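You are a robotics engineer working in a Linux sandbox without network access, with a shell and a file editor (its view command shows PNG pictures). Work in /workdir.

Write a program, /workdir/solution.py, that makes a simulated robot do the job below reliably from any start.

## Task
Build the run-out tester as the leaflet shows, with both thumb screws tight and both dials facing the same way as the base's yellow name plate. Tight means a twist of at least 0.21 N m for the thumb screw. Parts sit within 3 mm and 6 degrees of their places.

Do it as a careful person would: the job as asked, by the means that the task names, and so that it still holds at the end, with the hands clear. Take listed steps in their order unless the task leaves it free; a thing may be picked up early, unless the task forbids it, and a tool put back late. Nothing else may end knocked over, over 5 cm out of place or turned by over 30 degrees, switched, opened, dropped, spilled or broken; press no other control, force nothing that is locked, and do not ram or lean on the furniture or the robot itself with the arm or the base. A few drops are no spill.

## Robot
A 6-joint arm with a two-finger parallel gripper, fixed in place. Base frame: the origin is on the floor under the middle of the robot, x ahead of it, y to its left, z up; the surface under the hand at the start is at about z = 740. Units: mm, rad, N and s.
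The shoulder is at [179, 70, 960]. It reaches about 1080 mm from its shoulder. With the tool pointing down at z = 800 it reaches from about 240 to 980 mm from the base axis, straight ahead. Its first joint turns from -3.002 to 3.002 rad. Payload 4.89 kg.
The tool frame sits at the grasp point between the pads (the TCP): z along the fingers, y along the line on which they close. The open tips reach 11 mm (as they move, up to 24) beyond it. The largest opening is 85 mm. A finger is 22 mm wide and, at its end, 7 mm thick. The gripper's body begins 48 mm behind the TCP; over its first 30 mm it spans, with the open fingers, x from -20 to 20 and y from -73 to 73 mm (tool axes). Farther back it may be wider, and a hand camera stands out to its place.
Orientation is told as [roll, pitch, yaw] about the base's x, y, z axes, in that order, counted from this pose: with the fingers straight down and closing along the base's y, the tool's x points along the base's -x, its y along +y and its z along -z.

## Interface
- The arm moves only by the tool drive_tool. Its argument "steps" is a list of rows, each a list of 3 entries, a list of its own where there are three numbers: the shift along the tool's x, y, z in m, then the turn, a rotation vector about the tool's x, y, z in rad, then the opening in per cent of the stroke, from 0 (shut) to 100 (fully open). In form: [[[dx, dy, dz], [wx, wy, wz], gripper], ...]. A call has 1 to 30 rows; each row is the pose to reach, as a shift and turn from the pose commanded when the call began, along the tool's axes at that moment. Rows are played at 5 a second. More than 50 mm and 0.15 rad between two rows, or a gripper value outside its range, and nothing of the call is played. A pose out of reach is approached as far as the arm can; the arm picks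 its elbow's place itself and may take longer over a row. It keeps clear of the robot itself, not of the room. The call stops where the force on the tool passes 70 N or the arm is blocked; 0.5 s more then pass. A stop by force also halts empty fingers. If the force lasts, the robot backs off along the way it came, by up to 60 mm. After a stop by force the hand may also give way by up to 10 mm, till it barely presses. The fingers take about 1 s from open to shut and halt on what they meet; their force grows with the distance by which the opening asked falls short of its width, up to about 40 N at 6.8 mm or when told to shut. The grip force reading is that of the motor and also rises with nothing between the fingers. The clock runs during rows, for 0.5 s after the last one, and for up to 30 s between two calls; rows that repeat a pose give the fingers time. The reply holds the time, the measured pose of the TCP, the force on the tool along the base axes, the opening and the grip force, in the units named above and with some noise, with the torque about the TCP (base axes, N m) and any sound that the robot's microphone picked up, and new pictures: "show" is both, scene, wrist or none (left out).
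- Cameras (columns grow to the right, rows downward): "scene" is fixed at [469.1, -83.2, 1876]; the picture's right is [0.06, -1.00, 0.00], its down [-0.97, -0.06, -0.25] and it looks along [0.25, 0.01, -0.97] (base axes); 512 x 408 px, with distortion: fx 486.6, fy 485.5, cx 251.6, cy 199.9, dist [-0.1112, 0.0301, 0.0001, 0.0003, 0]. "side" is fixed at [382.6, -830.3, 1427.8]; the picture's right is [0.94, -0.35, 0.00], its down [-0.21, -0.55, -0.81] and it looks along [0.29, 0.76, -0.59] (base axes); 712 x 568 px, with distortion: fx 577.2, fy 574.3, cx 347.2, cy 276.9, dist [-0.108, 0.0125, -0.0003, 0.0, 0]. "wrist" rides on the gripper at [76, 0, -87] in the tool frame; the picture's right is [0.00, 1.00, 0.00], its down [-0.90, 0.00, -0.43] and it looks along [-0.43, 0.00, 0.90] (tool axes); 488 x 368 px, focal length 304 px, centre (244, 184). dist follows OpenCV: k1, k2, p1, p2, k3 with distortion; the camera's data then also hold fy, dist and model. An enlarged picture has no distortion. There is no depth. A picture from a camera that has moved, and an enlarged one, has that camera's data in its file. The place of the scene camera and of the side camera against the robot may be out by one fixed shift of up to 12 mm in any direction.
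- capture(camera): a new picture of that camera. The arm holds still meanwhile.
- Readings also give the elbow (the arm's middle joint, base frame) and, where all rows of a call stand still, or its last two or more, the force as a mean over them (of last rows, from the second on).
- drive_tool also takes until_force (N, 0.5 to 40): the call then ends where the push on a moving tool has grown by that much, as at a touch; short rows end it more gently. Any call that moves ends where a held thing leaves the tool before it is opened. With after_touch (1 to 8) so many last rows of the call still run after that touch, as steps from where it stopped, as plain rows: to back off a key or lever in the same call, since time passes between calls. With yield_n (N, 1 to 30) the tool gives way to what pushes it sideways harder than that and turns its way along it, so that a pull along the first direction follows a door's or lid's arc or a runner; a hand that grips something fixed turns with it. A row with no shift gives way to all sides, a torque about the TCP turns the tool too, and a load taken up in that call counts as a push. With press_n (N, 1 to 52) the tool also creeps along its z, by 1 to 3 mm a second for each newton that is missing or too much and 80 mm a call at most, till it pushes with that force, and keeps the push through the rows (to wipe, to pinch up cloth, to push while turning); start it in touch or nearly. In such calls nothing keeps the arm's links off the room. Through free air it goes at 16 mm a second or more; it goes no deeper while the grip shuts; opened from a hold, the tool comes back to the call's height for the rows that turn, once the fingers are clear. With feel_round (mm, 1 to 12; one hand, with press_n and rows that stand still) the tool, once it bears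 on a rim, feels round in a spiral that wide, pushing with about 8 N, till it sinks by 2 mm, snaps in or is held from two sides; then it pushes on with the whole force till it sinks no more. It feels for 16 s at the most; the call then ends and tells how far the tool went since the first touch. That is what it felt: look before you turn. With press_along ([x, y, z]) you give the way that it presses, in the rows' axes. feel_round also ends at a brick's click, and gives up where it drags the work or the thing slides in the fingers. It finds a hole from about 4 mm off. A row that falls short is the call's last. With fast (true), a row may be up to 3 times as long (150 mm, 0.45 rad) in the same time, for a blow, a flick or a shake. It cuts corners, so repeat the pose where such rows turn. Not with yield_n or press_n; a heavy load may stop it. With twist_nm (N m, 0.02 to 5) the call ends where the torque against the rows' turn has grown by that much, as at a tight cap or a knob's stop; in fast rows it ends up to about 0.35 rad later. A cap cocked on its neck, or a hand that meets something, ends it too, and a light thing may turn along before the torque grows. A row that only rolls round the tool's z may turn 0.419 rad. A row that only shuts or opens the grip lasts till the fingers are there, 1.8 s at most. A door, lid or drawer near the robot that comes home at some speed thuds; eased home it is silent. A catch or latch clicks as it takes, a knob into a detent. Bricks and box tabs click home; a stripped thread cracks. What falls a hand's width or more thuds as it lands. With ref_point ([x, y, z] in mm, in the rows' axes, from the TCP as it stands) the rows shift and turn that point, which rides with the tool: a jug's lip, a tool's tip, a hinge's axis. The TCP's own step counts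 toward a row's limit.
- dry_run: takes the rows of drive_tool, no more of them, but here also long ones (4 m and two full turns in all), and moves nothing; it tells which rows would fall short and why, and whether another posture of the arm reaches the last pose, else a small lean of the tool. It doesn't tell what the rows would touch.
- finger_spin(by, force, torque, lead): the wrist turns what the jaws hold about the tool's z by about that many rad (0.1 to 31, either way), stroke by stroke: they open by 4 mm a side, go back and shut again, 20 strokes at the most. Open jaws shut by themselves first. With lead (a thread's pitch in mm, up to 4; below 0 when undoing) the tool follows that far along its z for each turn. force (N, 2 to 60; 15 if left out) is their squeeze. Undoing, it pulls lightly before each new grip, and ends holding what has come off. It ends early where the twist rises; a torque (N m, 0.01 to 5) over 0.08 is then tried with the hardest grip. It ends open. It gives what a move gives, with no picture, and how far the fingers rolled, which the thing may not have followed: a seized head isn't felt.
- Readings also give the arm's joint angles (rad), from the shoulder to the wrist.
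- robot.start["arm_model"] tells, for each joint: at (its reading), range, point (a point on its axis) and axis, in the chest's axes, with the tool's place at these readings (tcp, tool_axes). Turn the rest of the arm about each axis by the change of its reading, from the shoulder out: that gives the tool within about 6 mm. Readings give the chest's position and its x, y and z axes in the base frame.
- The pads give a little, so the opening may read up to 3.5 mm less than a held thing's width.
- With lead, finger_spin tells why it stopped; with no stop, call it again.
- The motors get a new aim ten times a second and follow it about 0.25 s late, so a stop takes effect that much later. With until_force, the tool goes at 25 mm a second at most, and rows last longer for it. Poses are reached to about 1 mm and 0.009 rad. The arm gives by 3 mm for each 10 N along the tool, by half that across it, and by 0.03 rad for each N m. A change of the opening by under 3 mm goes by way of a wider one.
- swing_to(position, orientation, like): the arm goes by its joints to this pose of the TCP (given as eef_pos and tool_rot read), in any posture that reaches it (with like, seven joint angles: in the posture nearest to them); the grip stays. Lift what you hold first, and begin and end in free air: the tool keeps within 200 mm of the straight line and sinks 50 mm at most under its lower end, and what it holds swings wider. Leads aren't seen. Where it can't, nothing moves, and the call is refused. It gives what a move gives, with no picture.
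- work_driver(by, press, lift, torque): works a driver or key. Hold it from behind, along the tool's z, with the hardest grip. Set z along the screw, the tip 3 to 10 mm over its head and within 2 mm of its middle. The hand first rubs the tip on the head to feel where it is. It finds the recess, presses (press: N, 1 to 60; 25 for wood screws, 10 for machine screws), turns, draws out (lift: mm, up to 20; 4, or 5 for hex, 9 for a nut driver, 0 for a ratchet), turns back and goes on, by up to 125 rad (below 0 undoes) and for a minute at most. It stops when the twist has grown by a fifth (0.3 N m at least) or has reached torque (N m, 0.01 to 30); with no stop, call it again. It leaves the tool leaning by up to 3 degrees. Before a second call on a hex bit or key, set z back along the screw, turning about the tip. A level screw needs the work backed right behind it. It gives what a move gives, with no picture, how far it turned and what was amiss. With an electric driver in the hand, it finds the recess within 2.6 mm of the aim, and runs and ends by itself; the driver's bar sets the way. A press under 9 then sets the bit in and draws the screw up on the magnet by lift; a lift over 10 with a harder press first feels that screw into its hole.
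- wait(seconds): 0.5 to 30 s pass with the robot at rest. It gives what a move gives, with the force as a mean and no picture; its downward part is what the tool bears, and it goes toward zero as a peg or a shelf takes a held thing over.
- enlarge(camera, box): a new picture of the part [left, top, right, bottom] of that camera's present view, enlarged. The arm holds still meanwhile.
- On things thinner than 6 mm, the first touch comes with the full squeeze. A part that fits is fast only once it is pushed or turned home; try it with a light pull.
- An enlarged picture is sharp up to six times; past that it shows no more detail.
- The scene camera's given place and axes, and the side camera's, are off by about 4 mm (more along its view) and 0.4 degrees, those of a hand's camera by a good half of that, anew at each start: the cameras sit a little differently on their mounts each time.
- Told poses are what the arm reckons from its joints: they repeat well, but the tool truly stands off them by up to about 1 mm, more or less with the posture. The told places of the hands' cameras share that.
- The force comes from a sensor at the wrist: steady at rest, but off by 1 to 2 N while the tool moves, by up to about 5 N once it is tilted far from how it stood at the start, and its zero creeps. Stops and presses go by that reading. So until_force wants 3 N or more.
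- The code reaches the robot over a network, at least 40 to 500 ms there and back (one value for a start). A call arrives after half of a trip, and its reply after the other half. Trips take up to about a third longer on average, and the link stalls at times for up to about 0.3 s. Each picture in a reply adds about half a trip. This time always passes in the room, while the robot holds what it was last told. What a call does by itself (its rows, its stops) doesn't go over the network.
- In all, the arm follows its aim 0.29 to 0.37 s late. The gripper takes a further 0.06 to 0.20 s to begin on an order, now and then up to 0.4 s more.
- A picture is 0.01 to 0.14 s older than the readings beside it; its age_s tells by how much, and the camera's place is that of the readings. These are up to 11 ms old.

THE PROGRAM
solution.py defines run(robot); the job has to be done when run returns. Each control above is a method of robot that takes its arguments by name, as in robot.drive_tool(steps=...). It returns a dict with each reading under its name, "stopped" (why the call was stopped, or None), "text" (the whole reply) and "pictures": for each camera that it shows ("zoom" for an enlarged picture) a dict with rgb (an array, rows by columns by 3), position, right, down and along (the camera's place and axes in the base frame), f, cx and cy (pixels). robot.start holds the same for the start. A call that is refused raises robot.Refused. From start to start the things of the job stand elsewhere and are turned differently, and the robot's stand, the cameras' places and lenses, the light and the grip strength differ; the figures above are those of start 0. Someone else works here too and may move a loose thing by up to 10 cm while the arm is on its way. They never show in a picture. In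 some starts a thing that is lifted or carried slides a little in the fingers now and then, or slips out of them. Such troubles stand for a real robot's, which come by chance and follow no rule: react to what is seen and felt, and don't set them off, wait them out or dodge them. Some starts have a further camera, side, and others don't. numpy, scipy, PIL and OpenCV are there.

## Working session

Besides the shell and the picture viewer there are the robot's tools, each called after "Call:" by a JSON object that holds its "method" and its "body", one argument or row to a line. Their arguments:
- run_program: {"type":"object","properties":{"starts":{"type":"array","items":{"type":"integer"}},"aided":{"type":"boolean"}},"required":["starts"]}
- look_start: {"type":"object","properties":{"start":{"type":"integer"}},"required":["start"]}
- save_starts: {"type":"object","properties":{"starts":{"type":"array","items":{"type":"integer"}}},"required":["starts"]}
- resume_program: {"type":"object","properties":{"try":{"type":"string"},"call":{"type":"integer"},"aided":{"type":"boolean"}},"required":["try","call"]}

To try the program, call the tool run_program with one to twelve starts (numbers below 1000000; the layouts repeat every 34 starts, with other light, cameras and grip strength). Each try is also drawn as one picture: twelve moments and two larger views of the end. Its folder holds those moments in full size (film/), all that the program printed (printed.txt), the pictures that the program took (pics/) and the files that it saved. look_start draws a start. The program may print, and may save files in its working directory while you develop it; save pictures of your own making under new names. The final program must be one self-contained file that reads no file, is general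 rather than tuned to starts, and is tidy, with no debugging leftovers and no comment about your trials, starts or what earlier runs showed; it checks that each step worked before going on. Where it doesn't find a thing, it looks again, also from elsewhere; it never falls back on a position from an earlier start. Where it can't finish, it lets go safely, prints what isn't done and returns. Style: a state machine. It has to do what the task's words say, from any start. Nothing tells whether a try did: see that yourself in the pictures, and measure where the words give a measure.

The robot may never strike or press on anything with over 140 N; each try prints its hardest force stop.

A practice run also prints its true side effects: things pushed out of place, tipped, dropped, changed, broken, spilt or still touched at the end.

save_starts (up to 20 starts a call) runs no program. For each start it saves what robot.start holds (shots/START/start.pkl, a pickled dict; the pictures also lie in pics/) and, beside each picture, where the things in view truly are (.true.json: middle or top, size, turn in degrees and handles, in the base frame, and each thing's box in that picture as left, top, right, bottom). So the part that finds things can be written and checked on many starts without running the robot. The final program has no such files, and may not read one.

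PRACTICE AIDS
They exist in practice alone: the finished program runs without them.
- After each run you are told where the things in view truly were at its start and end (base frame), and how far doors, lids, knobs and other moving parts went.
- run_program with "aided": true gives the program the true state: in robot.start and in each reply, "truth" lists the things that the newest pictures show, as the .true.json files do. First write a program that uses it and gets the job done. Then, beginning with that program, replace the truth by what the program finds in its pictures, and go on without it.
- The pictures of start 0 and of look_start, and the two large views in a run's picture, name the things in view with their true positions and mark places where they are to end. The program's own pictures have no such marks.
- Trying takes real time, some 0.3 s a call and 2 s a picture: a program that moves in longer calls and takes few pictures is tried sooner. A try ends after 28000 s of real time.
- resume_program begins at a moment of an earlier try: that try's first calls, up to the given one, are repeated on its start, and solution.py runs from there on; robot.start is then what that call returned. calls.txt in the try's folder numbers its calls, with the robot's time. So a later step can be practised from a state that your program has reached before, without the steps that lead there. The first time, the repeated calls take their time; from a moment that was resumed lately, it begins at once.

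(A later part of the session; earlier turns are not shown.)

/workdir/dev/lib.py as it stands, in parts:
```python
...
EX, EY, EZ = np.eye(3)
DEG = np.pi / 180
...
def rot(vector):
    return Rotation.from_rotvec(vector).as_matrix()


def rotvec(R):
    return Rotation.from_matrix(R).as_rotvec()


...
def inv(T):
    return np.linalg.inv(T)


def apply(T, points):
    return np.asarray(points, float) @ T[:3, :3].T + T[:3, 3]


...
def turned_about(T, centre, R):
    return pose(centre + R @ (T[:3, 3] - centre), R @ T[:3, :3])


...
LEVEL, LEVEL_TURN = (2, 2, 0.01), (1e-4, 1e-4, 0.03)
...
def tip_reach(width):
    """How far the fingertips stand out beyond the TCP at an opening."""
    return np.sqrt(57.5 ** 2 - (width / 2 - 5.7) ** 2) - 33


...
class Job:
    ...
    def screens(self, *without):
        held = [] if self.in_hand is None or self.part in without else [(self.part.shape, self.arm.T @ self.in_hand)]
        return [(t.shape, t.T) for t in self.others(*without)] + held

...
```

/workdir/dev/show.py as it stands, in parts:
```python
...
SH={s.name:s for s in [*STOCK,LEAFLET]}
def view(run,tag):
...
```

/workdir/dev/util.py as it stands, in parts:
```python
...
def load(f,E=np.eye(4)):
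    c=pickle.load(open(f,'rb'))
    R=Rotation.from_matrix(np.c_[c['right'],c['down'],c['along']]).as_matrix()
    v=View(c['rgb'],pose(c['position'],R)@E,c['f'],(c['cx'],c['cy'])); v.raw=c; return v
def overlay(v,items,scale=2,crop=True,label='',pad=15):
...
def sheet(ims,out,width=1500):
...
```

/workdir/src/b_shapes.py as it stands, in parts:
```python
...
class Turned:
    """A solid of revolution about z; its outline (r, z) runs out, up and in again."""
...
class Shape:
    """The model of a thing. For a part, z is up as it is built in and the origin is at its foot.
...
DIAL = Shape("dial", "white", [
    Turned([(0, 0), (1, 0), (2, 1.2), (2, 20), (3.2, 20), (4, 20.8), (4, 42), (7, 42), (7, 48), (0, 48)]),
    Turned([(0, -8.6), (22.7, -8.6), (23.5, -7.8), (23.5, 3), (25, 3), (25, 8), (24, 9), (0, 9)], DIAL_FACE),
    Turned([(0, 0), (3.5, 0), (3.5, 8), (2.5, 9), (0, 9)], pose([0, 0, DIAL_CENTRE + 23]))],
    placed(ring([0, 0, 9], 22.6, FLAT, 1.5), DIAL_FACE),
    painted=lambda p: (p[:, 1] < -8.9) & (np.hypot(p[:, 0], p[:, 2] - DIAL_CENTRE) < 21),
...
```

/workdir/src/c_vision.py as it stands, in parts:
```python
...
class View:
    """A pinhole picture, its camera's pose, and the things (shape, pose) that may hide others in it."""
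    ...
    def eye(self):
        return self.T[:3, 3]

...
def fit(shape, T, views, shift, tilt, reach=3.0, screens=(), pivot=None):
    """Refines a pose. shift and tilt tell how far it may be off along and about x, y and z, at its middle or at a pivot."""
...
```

View /tmp/a.png

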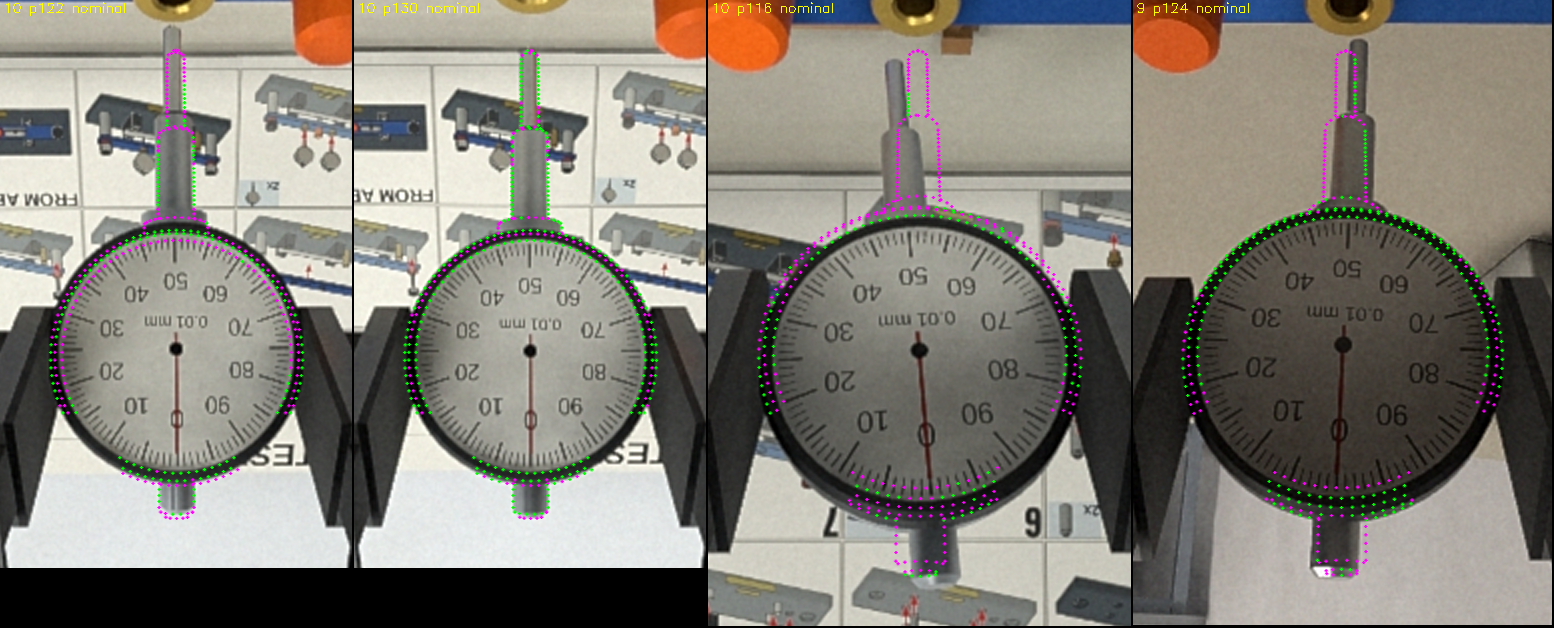

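```bash
cd /workdir/dev; cat > t17.py <<'E'
from show import *
ims=[]
for s,tag in ((10,'p122'),(10,'p130'),(10,'p116'),(9,'p124'),(6,'p135')):
    run=f'015_start{s}'; v=view(run,tag); held=v.d['in_hand']
    own=[View(v.rgb,inv(v.d['tool'])@v.T,v.f,v.centre,[(v.screens[0][0],np.eye(4))])]
    grip=apply(held,[0,-5.5,70]); out=[]
    for a,b in product(range(-24,25,3),(-5,0,5)):
        f=fit(DIAL,turned_about(held,grip,rot(a*DEG*EY)@rot(b*DEG*held[:3,1])),own,(0.6,0.2,0.6),(0.06,0.03,0.06),1.5,pivot=grip)
        out.append((f.score,a,b,f))
    out.sort(key=lambda o:-o[0])
    print(s,tag,grip,tip_reach(50))
    for sc,a,b,f in out[:4]: print('   %.2f'%sc,a,b,rotvec(f.T[:3,:3]@held[:3,:3].T)/DEG,apply(f.T,[0,-5.5,70])-grip,'foot',(f.T-held)[:3,3])
    ims.append(overlay(own[0],[(DIAL,out[0][3].T)],2,True,f'{s} {tag}',15))
sheet(ims,'/tmp/a.png',1900)
E
python3 t17.py | sed 's/np.float64//g'
```

```text
10 p122 [ 1.71 -0.   16.68] 21.164194815394424
   0.60 6 0 [ 0.62  4.99 -0.33] [ 2.27 -0.08 -1.66] foot [ 6.15 -0.87 -6.38]
   0.59 9 0 [ 0.6   5.27 -0.34] [ 2.23 -0.08 -1.65] foot [ 6.32 -0.88 -6.64]
   0.59 3 0 [ 0.69  3.01 -0.26] [ 2.27 -0.07 -1.52] foot [ 4.66 -0.87 -4.33]
   0.59 0 0 [ 0.7   2.35 -0.24] [ 2.33 -0.07 -1.53] foot [ 4.21 -0.85 -3.71]
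10 p130 [ 1.67 -0.   16.71] 21.164194815394424
   0.63 0 0 [ 0.42 -0.71  0.11] [ 0.48 -0.05 -0.05] foot [-0.11 -0.31  0.59]
   0.63 -3 0 [ 0.41 -1.29  0.11] [ 0.55 -0.06 -0.1 ] foot [-0.52 -0.3   1.07]
   0.62 3 0 [ 0.45 -0.03  0.12] [ 0.41 -0.05 -0.02] foot [ 0.39 -0.31  0.01]
   0.62 -6 0 [ 0.39 -2.93  0.12] [ 0.7  -0.06 -0.21] foot [-1.77 -0.27  2.39]
10 p116 [-1.32  0.   16.39] 21.164194815394424
   0.69 0 0 [ 3.48 -0.1  -2.42] [-1.37 -0.04 -1.04] foot [-1.59 -5.17 -1.14]
   0.69 0 -5 [ 3.48 -0.1  -2.43] [-1.37 -0.04 -1.04] foot [-1.59 -5.17 -1.14]
   0.69 3 -5 [ 3.47  0.04 -2.48] [-1.43 -0.04 -0.97] foot [-1.5  -5.18 -1.14]
   0.68 3 0 [ 3.45  0.06 -2.49] [-1.44 -0.05 -0.96] foot [-1.49 -5.17 -1.14]
9 p124 [-1.05  0.   15.74] 21.164194815394424
   0.71 3 0 [-2.    3.09  1.04] [-0.15  0.06 -0.78] foot [ 3.2   2.82 -2.55]
   0.71 3 5 [-1.99  3.1   1.07] [-0.15  0.06 -0.77] foot [ 3.21  2.83 -2.55]
   0.71 6 5 [-1.99  3.22  1.09] [-0.19  0.06 -0.73] foot [ 3.29  2.83 -2.57]
   0.71 6 0 [-2.01  3.21  1.05] [-0.18  0.06 -0.74] foot [ 3.29  2.83 -2.58]
6 p135 [ 0.23 -0.   11.14] 21.164194815394424
   0.59 -12 -5 [ 0.19 -2.89 -3.77] [ 0.32 -0.25  1.28] foot [-3.1  -3.69  3.74]
   0.59 -9 -5 [ 0.17 -2.81 -3.76] [ 0.34 -0.24  1.25] foot [-3.05 -3.66  3.66]
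   0.59 -6 -5 [ 0.15 -2.73 -3.75] [ 0.35 -0.23  1.23] foot [-3.02 -3.65  3.59]
   0.59 -3 -5 [ 0.13 -2.64 -3.73] [ 0.37 -0.24  1.2 ] foot [-2.98 -3.64  3.49]
```

```bash
cd /workdir; python3 dev/brief.py 015_start1 | cut -c1-330 | tail -n +13 | head -24; cat runs/015_start1/printed.txt | uniq -c
```

```text
look 10:bridge bridge #229 r766 !!the dial is in the way
look 10:bridge dial aside #229 r766 !!the collar is in the way
look 10:bridge collar aside #229 r766 f0.43 l0.54 l0.30 two0.40
nudge 10:bridge collar aside #233 r777 !!it has to be pushed clear
look 10:bridge collar aside #238 r793 f0.32 l0.21 l0.25 two0.28 cost6.03 t0 ASIDE p0.35(-2.0,2.2) !!the fingers met something
look 10:bridge collar aside #247 r814 f0.41 l0.21 l0.18 two0.14 cost6.37 t15 ASIDE p0.20(1.2,-0.2) !!it has moved
look 10:bridge collar aside #253 r833 f0.44 l0.27 l0.17 two0.27 cost6.94 t5 ASIDE p0.26(-1.1,-2.1) !!it has moved
look 10:bridge collar aside #259 r847 f0.51 l0.32 l0.29 two0.26 cost7.20 t13 ASIDE p0.37(-0.3,-1.0) hand0.14(-0.0,0.1,0.1;3.2) PUT
look 10:bridge bridge #276 r892 !!the dial is in the way
look 10:bridge dial aside #276 r892 f0.65 l0.44 l0.54 two0.61
nudge 10:bridge dial aside #280 r916 !!there is no way to grip it
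survey 10:bridge  aside #280 r918 SEA
look 10:bridge bridge #298 r963 f0.78 l0.77 l0.77 two0.73 cost0.51 t0 p0.66(-0.4,-0.0) c0.50 hand0.58(0.3,-0.1,0.3;-0.1) a0.53(0.1,-0.0) INS z865.8 F(0.5,0.4,-2.5) z853.9 F(-0.1,-0.1,-1.8) z853.8 F(0.5,-0.4,12.9) chk0.60 z833.6
look 11:collar collar #321 r1046 f0.78 l0.60 l0.60 cost5.63 t37 p0.68(-0.2,0.0) !!the grip failed
look 11:collar collar #330 r1061 l0.01 !!it is not where it was
survey 11:collar  #332 r1064 SEA
look 11:collar collar #350 r1105 f0.62 l0.53 l0.53 cost8.54 t30 ASIDE p0.76(0.4,0.1) hand0.81(0.2,-0.2,0.3;0.8) PUT
look 11:collar collar #367 r1159 f0.78 l0.62 l0.62 cost2.58 t0 p0.76(0.1,0.3) c0.52 hand0.75(-0.0,-0.2,0.2;-0.8) a0.71(-0.0,0.3) INS z872.8 F(0.9,0.7,-0.2) z864.2 F(0.1,0.0,0.6) z863.3 F(-2.9,1.0,14.7) chk0.72 z841.1
look 12:collar collar #386 r1230 f0.82 l0.72 l0.72
nudge 12:collar collar #388 r1236 !!there is no way to grip it
survey 12:collar  #388 r1243 SEA
look 12:collar collar #406 r1298 f0.79 l0.70 l0.70
nudge 12:collar collar #409 r1321 !!there is no way to grip it
survey 12:collar  #409 r1325 SEA
      1 bridge: the dial is in the way
      1 bridge: the collar is in the way
      1 bridge: it has to be pushed clear
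      1 bridge: the fingers met something
      2 bridge: it has moved
      1 bridge: the dial is in the way
      1 bridge: there is no way to grip it
      1 collar: the grip failed
      1 collar: it is not where it was
      9 collar: there is no way to grip it
      1 Stopped, as there is no way to grip it. Not done: collar, thumb screw, thumb screw, orange pin, bush, bush, dial, dial.
```

```bash
cd /workdir; awk '/== look 10:bridge/{c++} c>=1' runs/015_start1/log.txt | grep "photo\|== look\|nudge\|likeliest\|stock\|TOUCH\|find" | cut -c1-170 | head -62; python3 - <<'E'
import json,glob
for f in glob.glob('/workdir/shots/1/pics/*scene*.true.json'):
    d=json.load(open(f)); d=d if isinstance(d,list) else d.get('things',d)
    for t in d:
        if t['name'].split()[0] in('collar','bridge','red','blue') or 'collar' in t['name'] or 'bridge' in t['name']: print(t)
E
```

```text
== look 10:bridge bridge  call 229 real 766
== look 10:bridge dial aside call 229 real 766
== look 10:bridge collar aside call 229 real 766
   photo p061 #231 f 881
   find collar 0.43 [ 848.85 -191.69  746.5 ] z [-0. -0. -1.] next [('0.39', '0.0')]
   photo p062 #233 f 1087
   likeliest 0.40 [ 849.04 -191.76  749.88] z [ 0.   -0.01 -1.  ]
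== nudge 10:bridge collar aside call 233 real 777
== look 10:bridge collar aside call 238 real 793
   photo p063 #240 f 881
   find collar 0.32 [ 853.64 -188.82  752.96] z [0.81 0.59 0.  ] next []
   photo p064 #242 f 1216
   likeliest 0.28 [ 852.18 -190.26  752.96] z [ 0.8  0.6 -0. ]
   photo p065 #244 f 1280
   #246 drive 10 {'until_force': 6} t624 [850.2, -188.3, 771.8] F [0.7, -0.1, 0.5] w 28.90 stopped in row 10: TOUCH 
== look 10:bridge collar aside call 247 real 814
   photo p066 #249 f 888
   find collar 0.41 [ 852.03 -188.49  752.96] z [-0.67 -0.74  0.  ] next [('0.29', '-1.0')]
   photo p067 #251 f 1045
   likeliest 0.14 [ 851.22 -187.98  752.96] z [-0.68 -0.73 -0.  ]
   photo p068 #253 f 1514
== look 10:bridge collar aside call 253 real 833
   photo p069 #255 f 1024
   find collar 0.44 [ 851.91 -188.63  752.96] z [-0.67 -0.74  0.  ] next [('0.29', '-1.0')]
   photo p070 #257 f 1027
   likeliest 0.27 [ 849.14 -191.8   751.07] z [-0.61 -0.73  0.3 ]
   photo p071 #259 f 1530
== look 10:bridge collar aside call 259 real 847
   photo p072 #261 f 982
   find collar 0.51 [ 850.38 -190.58  752.96] z [-0.67 -0.74  0.  ] next []
   photo p073 #263 f 1031
   likeliest 0.26 [ 849.22 -191.5   751.31] z [-0.61 -0.74  0.29]
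   photo p074 #265 f 1512
   photo p075 #272 f 1207
   #274 drive 11 {'until_force': 3} t704 [537.0, 320.6, 768.4] F [0.3, 2.2, -0.8] w 25.70 stopped in row 11: TOUCH 
== look 10:bridge bridge  call 276 real 892
== look 10:bridge dial aside call 276 real 892
   photo p076 #278 f 580
   find dial 0.65 [ 857.51 -228.45  748.8 ] z [ 0.76 -0.65  0.  ] next []
   photo p077 #280 f 670
   likeliest 0.61 [ 857.62 -228.46  748.8 ] z [ 0.75 -0.66  0.  ]
== nudge 10:bridge dial aside call 280 real 916
   stock bridge 0.75 [916 -99 746]; rack 0.67 [848 210 754]; rack 0.59 [ 874 -409  766]; dial 0.64 [ 593 -516  749]; dial 0.53 [ 859 -229  749]; cradle 0.71 [849 -85 749]
== look 10:bridge bridge  call 298 real 963
   photo p079 #301 f 304
   find bridge 0.78 [915.41 -98.64 746.  ] z [ 0. -0.  1.] next []
   photo p080 #303 f 353
   likeliest 0.73 [915.4 -98.8 746. ] z [-0. -0.  1.]
   photo p081 #306 f 304
   photo p082 #312 f 304
   photo p083 #314 f 304
   #316 drive 11 {'until_force': 8} t813 [748.8, -85.0, 853.9] F [-0.1, -0.1, -1.8] w 30.00 stopped in row 10: TOUCH 
   photo p084 #321 f 304
== look 11:collar collar  call 321 real 1046
   photo p085 #323 f 878
   find collar 0.78 [ 977.59 -451.97  746.5 ] z [0. 0. 1.] next [('0.51', '-1.0'), ('0.39', '0.0')]
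   photo p086 #325 f 1362
== look 11:collar collar  call 330 real 1061
   photo p087 #332 f 878
   stock rack 0.66 [848 210 754]; rack 0.59 [ 874 -409  766]; dial 0.62 [ 593 -516  749]; dial 0.61 [ 859 -229  749]; cradle 0.70 [849 -85 749]; screw 0.63 [ 789 -491  75
== look 11:collar collar  call 350 real 1105
   photo p089 #352 f 990
{'name': 'bridge pillar', 'centre': [623.0, -111.0, 776.0], 'size': [26.0, 26.0, 73.0], 'yaw': -138.0, 'tilt': 0, 'foot_top_z': [740.0, 813.0], 'box': [217, 225, 228, 240]}
{'name': 'bridge pillar', 'centre': [574.0, -297.0, 776.0], 'size': [26.0, 26.0, 73.0], 'yaw': -48.0, 'tilt': 0, 'foot_top_z': [740.0, 813.0], 'box': [282, 259, 294, 272]}
{'name': 'tester bridge', 'centre': [915.0, -99.0, 746.0], 'size': [296.0, 30.0, 12.0], 'yaw': -91.0, 'tilt': 0, 'foot_top_z': [740.0, 752.0], 'box': [192, 121, 294, 150]}
{'name': 'clamp collar', 'centre': [849.0, -192.0, 746.0], 'size': [26.0, 26.0, 13.0], 'yaw': 58.0, 'tilt': 0, 'foot_top_z': [740.0, 753.0], 'box': [266, 159, 274, 168]}
{'name': 'clamp collar', 'centre': [977.0, -452.0, 746.0], 'size': [26.0, 26.0, 13.0], 'yaw': -12.0, 'tilt': 0, 'foot_top_z': [740.0, 753.0], 'box': [363, 137, 372, 146]}
```

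```bash
cd /workdir/dev; python3 show.py 015_start1 61p 61w 62p 62 63p 64p 76p 77 86 && echo ok; awk '/== look 11:collar/{c++} c>=1&&c<=3' ../runs/015_start1/log.txt | grep -v "fit nb" | cut -c1-330 | sed -n '6,24p'
```

```text
ok
   fit look collar score 0.60 n 146 moved [ 0.01  0.01 -0.  ] rot [-0.  0.  0.] at [ 977.6  -451.96  746.5 ]
== plan 11:collar collar  call 323 real 1051
   move cost 5.63 w 26.00 open 42.00 take 0.86 tilt 37 G [-0.61  0.   -0.79  6.76  0.   30.95] 
== pick 11:collar collar  call 323 real 1052
   #324 drive 7  t831 [970.2, -451.5, 825.7] F [-0.7, 1.2, 1.5] w 42.10  
   photo p086 #325 f 1362
   fit pick collar score 0.68 n 146 moved [-0.24  0.03  0.  ] rot [-0. -0.  0.] at [ 977.37 -451.94  746.5 ]
   #326 drive 1  t833 [970.4, -451.6, 806.0] F [0.0, 1.2, 1.5] w 42.10  
   #327 drive 10 {'until_force': 6} t836 [970.1, -451.5, 771.0] F [0.2, 0.8, 1.2] w 42.10  
   #328 drive 1  t837 [970.1, -451.5, 771.0] F [0.2, 0.8, 1.5] w 0.00  
   #329 drive 1  t839 [970.4, -451.8, 770.3] F [0.1, 0.5, 1.4] w 42.10  
   #330 drive 10  t842 [970.5, -452.0, 825.8] F [-0.3, 1.0, 0.9] w 42.10  
!! setback the grip failed
== look 11:collar collar  call 330 real 1061
   #331 drive 7  t844 [947.9, -447.0, 851.7] F [0.3, 0.4, 0.7] w 85.00  
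   photo p087 #332 f 878
   fit look collar score 0.01 n 146 moved [-0.27  0.46 -0.  ] rot [-0. -0.  0.] at [ 977.09 -451.48  746.5 ]
!! setback it is not where it was
== survey 11:collar None  call 332 real 1064
```

View /tmp/a.png

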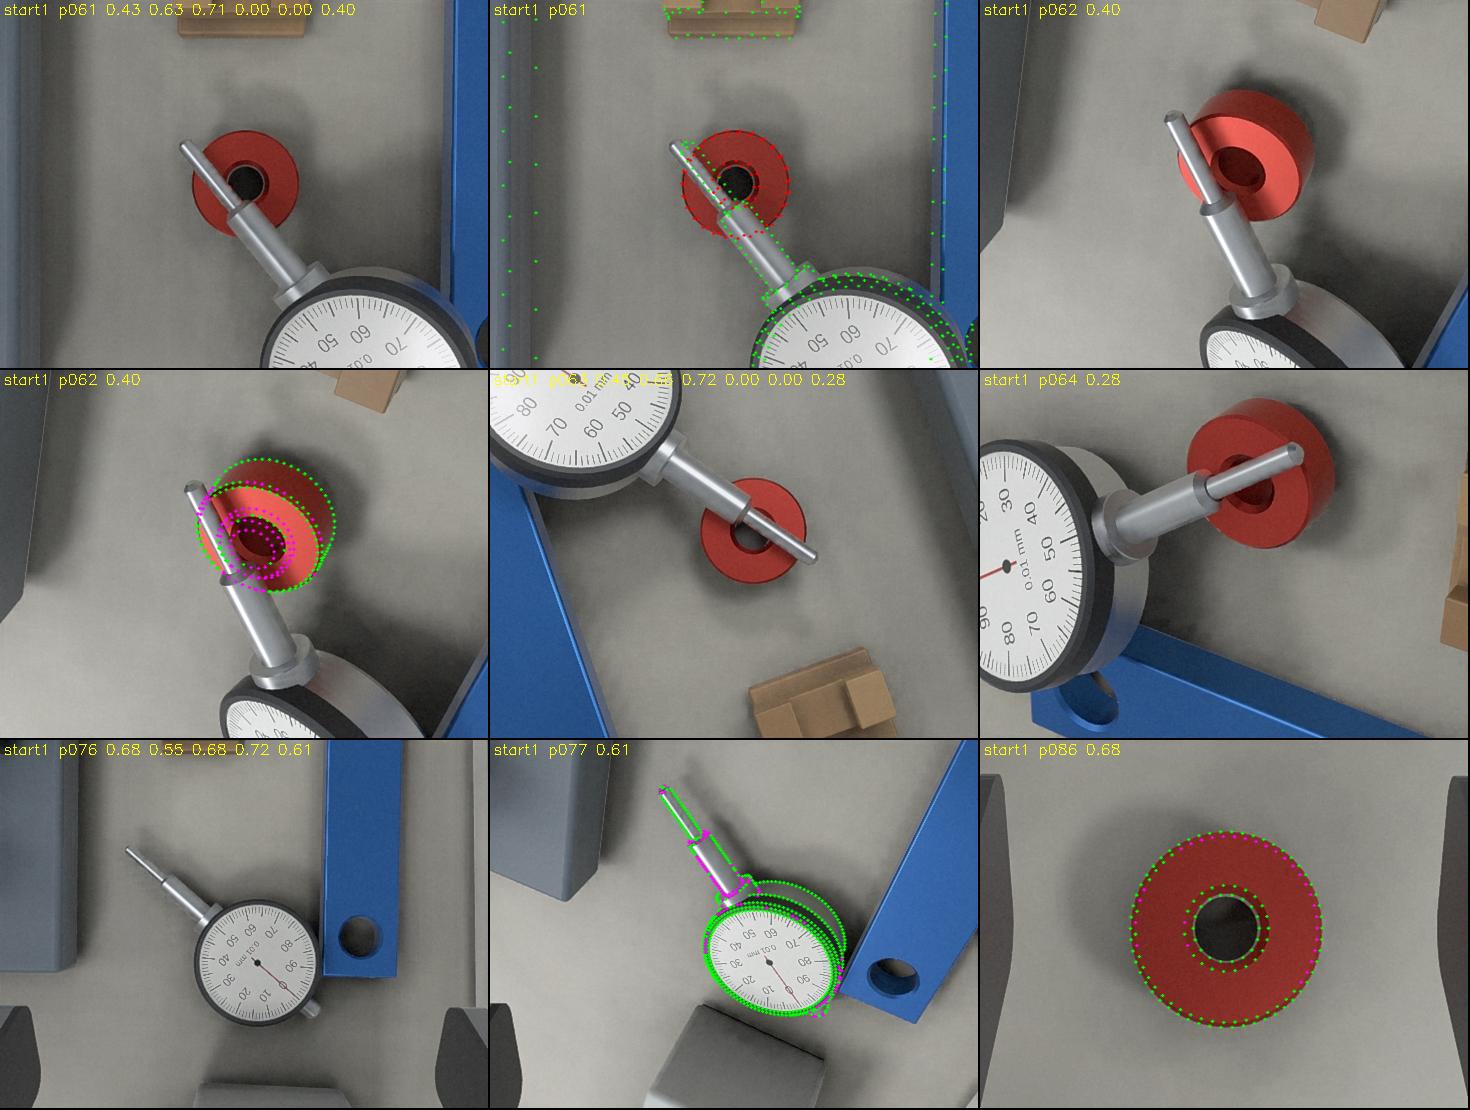

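```bash
cd /workdir/dev; cat > t13.py <<'E'
from show import *
ims=[]; name=sys.argv[1]; S=SH[name]
for s in map(int,sys.argv[2:]):
  run=f'015_start{s}'
  for n,T,sc,vs,w in [x for x in pickle.load(open(f'/workdir/runs/{run}/fits.pkl','rb')) if x[0]==name and x[4] in('pick','measure_in_hand')][:2]:
    v=view(run,vs[0][0])
    if v.d['in_hand'] is not None: T=v.d['in_hand']; v=View(v.rgb,inv(v.d['tool'])@v.T,v.f,v.centre,[(v.screens[0][0],np.eye(4))])
    ims.append(overlay(v,[(S,T)],2,True,f'{s} {w[:4]} {sc:.2f}'))
ims=[cv2.resize(i,None,fx=450/i.shape[0],fy=450/i.shape[0],interpolation=cv2.INTER_AREA) for i in ims]
sheet(ims,'/tmp/a.png',1500)
E
python3 t13.py "orange pin" 2 4 18 9 && echo ok
```

```text
ok
```

View /tmp/a.png

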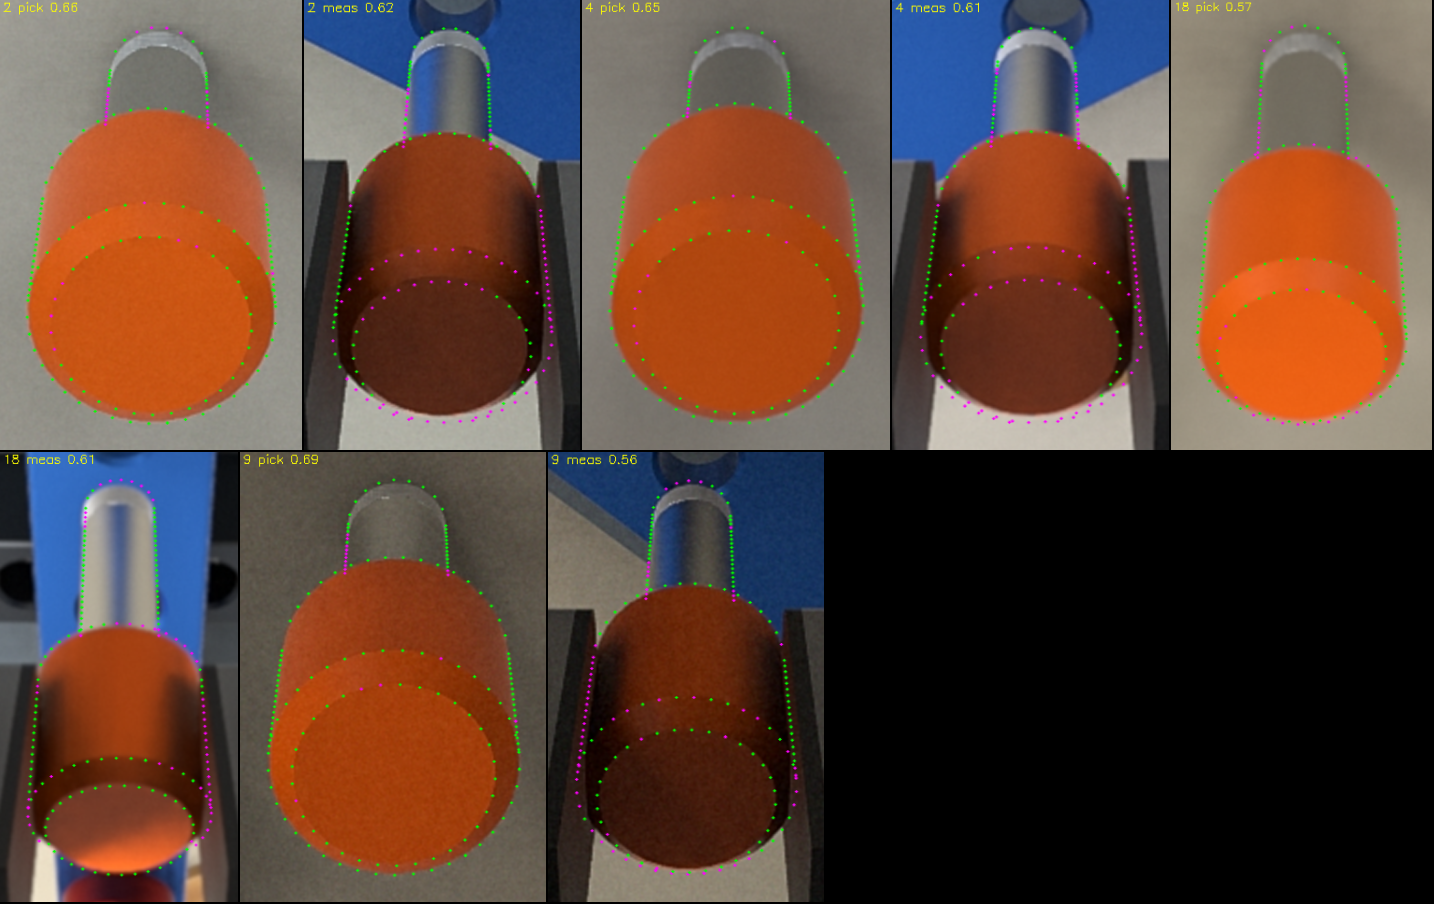

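```bash
cd /workdir/dev; cat > t14.py <<'E'
from show import *
data=[]
for s in (2,4,6,9,10,18):
    run=f'015_start{s}'; seen=set()
    for n,T,sc,vs,w in pickle.load(open(f'/workdir/runs/{run}/fits.pkl','rb')):
        if n=='orange pin' and w in('pick','measure_in_hand') and vs[0][0] not in seen and sc>0.42:
            seen.add(vs[0][0]); v=view(run,vs[0][0])
            if v.d['in_hand'] is not None: data.append((View(v.rgb,inv(v.d['tool'])@v.T,v.f,v.centre,[(v.screens[0][0],np.eye(4))]),v.d['in_hand'],(0.35,0.2,0.3),(0.02,0.02,0.02)))
            else: data.append((v,T,(2,2,.1),LEVEL_TURN))
def score(p):
    L,H,c,r,rs,ct=p
    S=Shape('s','black',[Turned([(0,0),(rs-ct,0),(rs,ct),(rs,L),(r,L),(r,L+H-c),(r-c,L+H),(0,L+H)])])
    return np.mean([fit(S,T,[v],a,b,2.0).score for v,T,a,b in data])
for L in (33,34,35,36,37): print(L,*['%d:%.3f'%(H,score([L,H,2,10,5,1.2])) for H in (19,20,21,22,23)])
E
python3 t14.py; grep -h -A12 "== insert 15" ../runs/015_start{2,4,6,10}/log.txt | grep "press_n" | cut -c1-100;  grep -h -B14 "== carry 15" ../runs/015_start{2,4,6,10}/log.txt | grep "until_force" | cut -c1-100
```

```text
33 19:0.418 20:0.538 21:0.609 22:0.650 23:0.625
34 19:0.493 20:0.567 21:0.650 22:0.661 23:0.611
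35 19:0.532 20:0.596 21:0.667 22:0.650 23:0.570
36 19:0.565 20:0.617 21:0.659 22:0.601 23:0.539
37 19:0.587 20:0.612 21:0.620 22:0.564 23:0.500
   #432 drive 7 {'press_n': 15} t1474 [600.5, -54.0, 868.3] F [-0.6, 2.0, 12.9] w 19.80  
   #380 drive 7 {'press_n': 15} t1213 [637.3, -99.6, 867.4] F [-2.3, 1.0, 12.4] w 19.60  
   #444 drive 7 {'press_n': 15} t1415 [486.5, -85.1, 868.6] F [-3.3, 2.0, 16.1] w 19.60  
   #385 drive 7 {'press_n': 15} t1243 [761.4, 18.1, 868.3] F [-2.7, -0.1, 13.6] w 19.60  
   #423 drive 10 {'until_force': 6} t1455 [615.0, 184.1, 803.3] F [1.6, -0.2, 1.0] w 35.80  
   #371 drive 10 {'until_force': 6} t1192 [874.5, 341.8, 803.4] F [0.0, 0.3, -0.2] w 35.90  
   #435 drive 10 {'until_force': 6} t1395 [696.8, 46.0, 803.0] F [-0.2, 0.4, 0.4] w 36.00  
   #376 drive 10 {'until_force': 6} t1222 [662.0, 198.6, 802.8] F [0.5, 0.4, 1.4] w 36.00  
```

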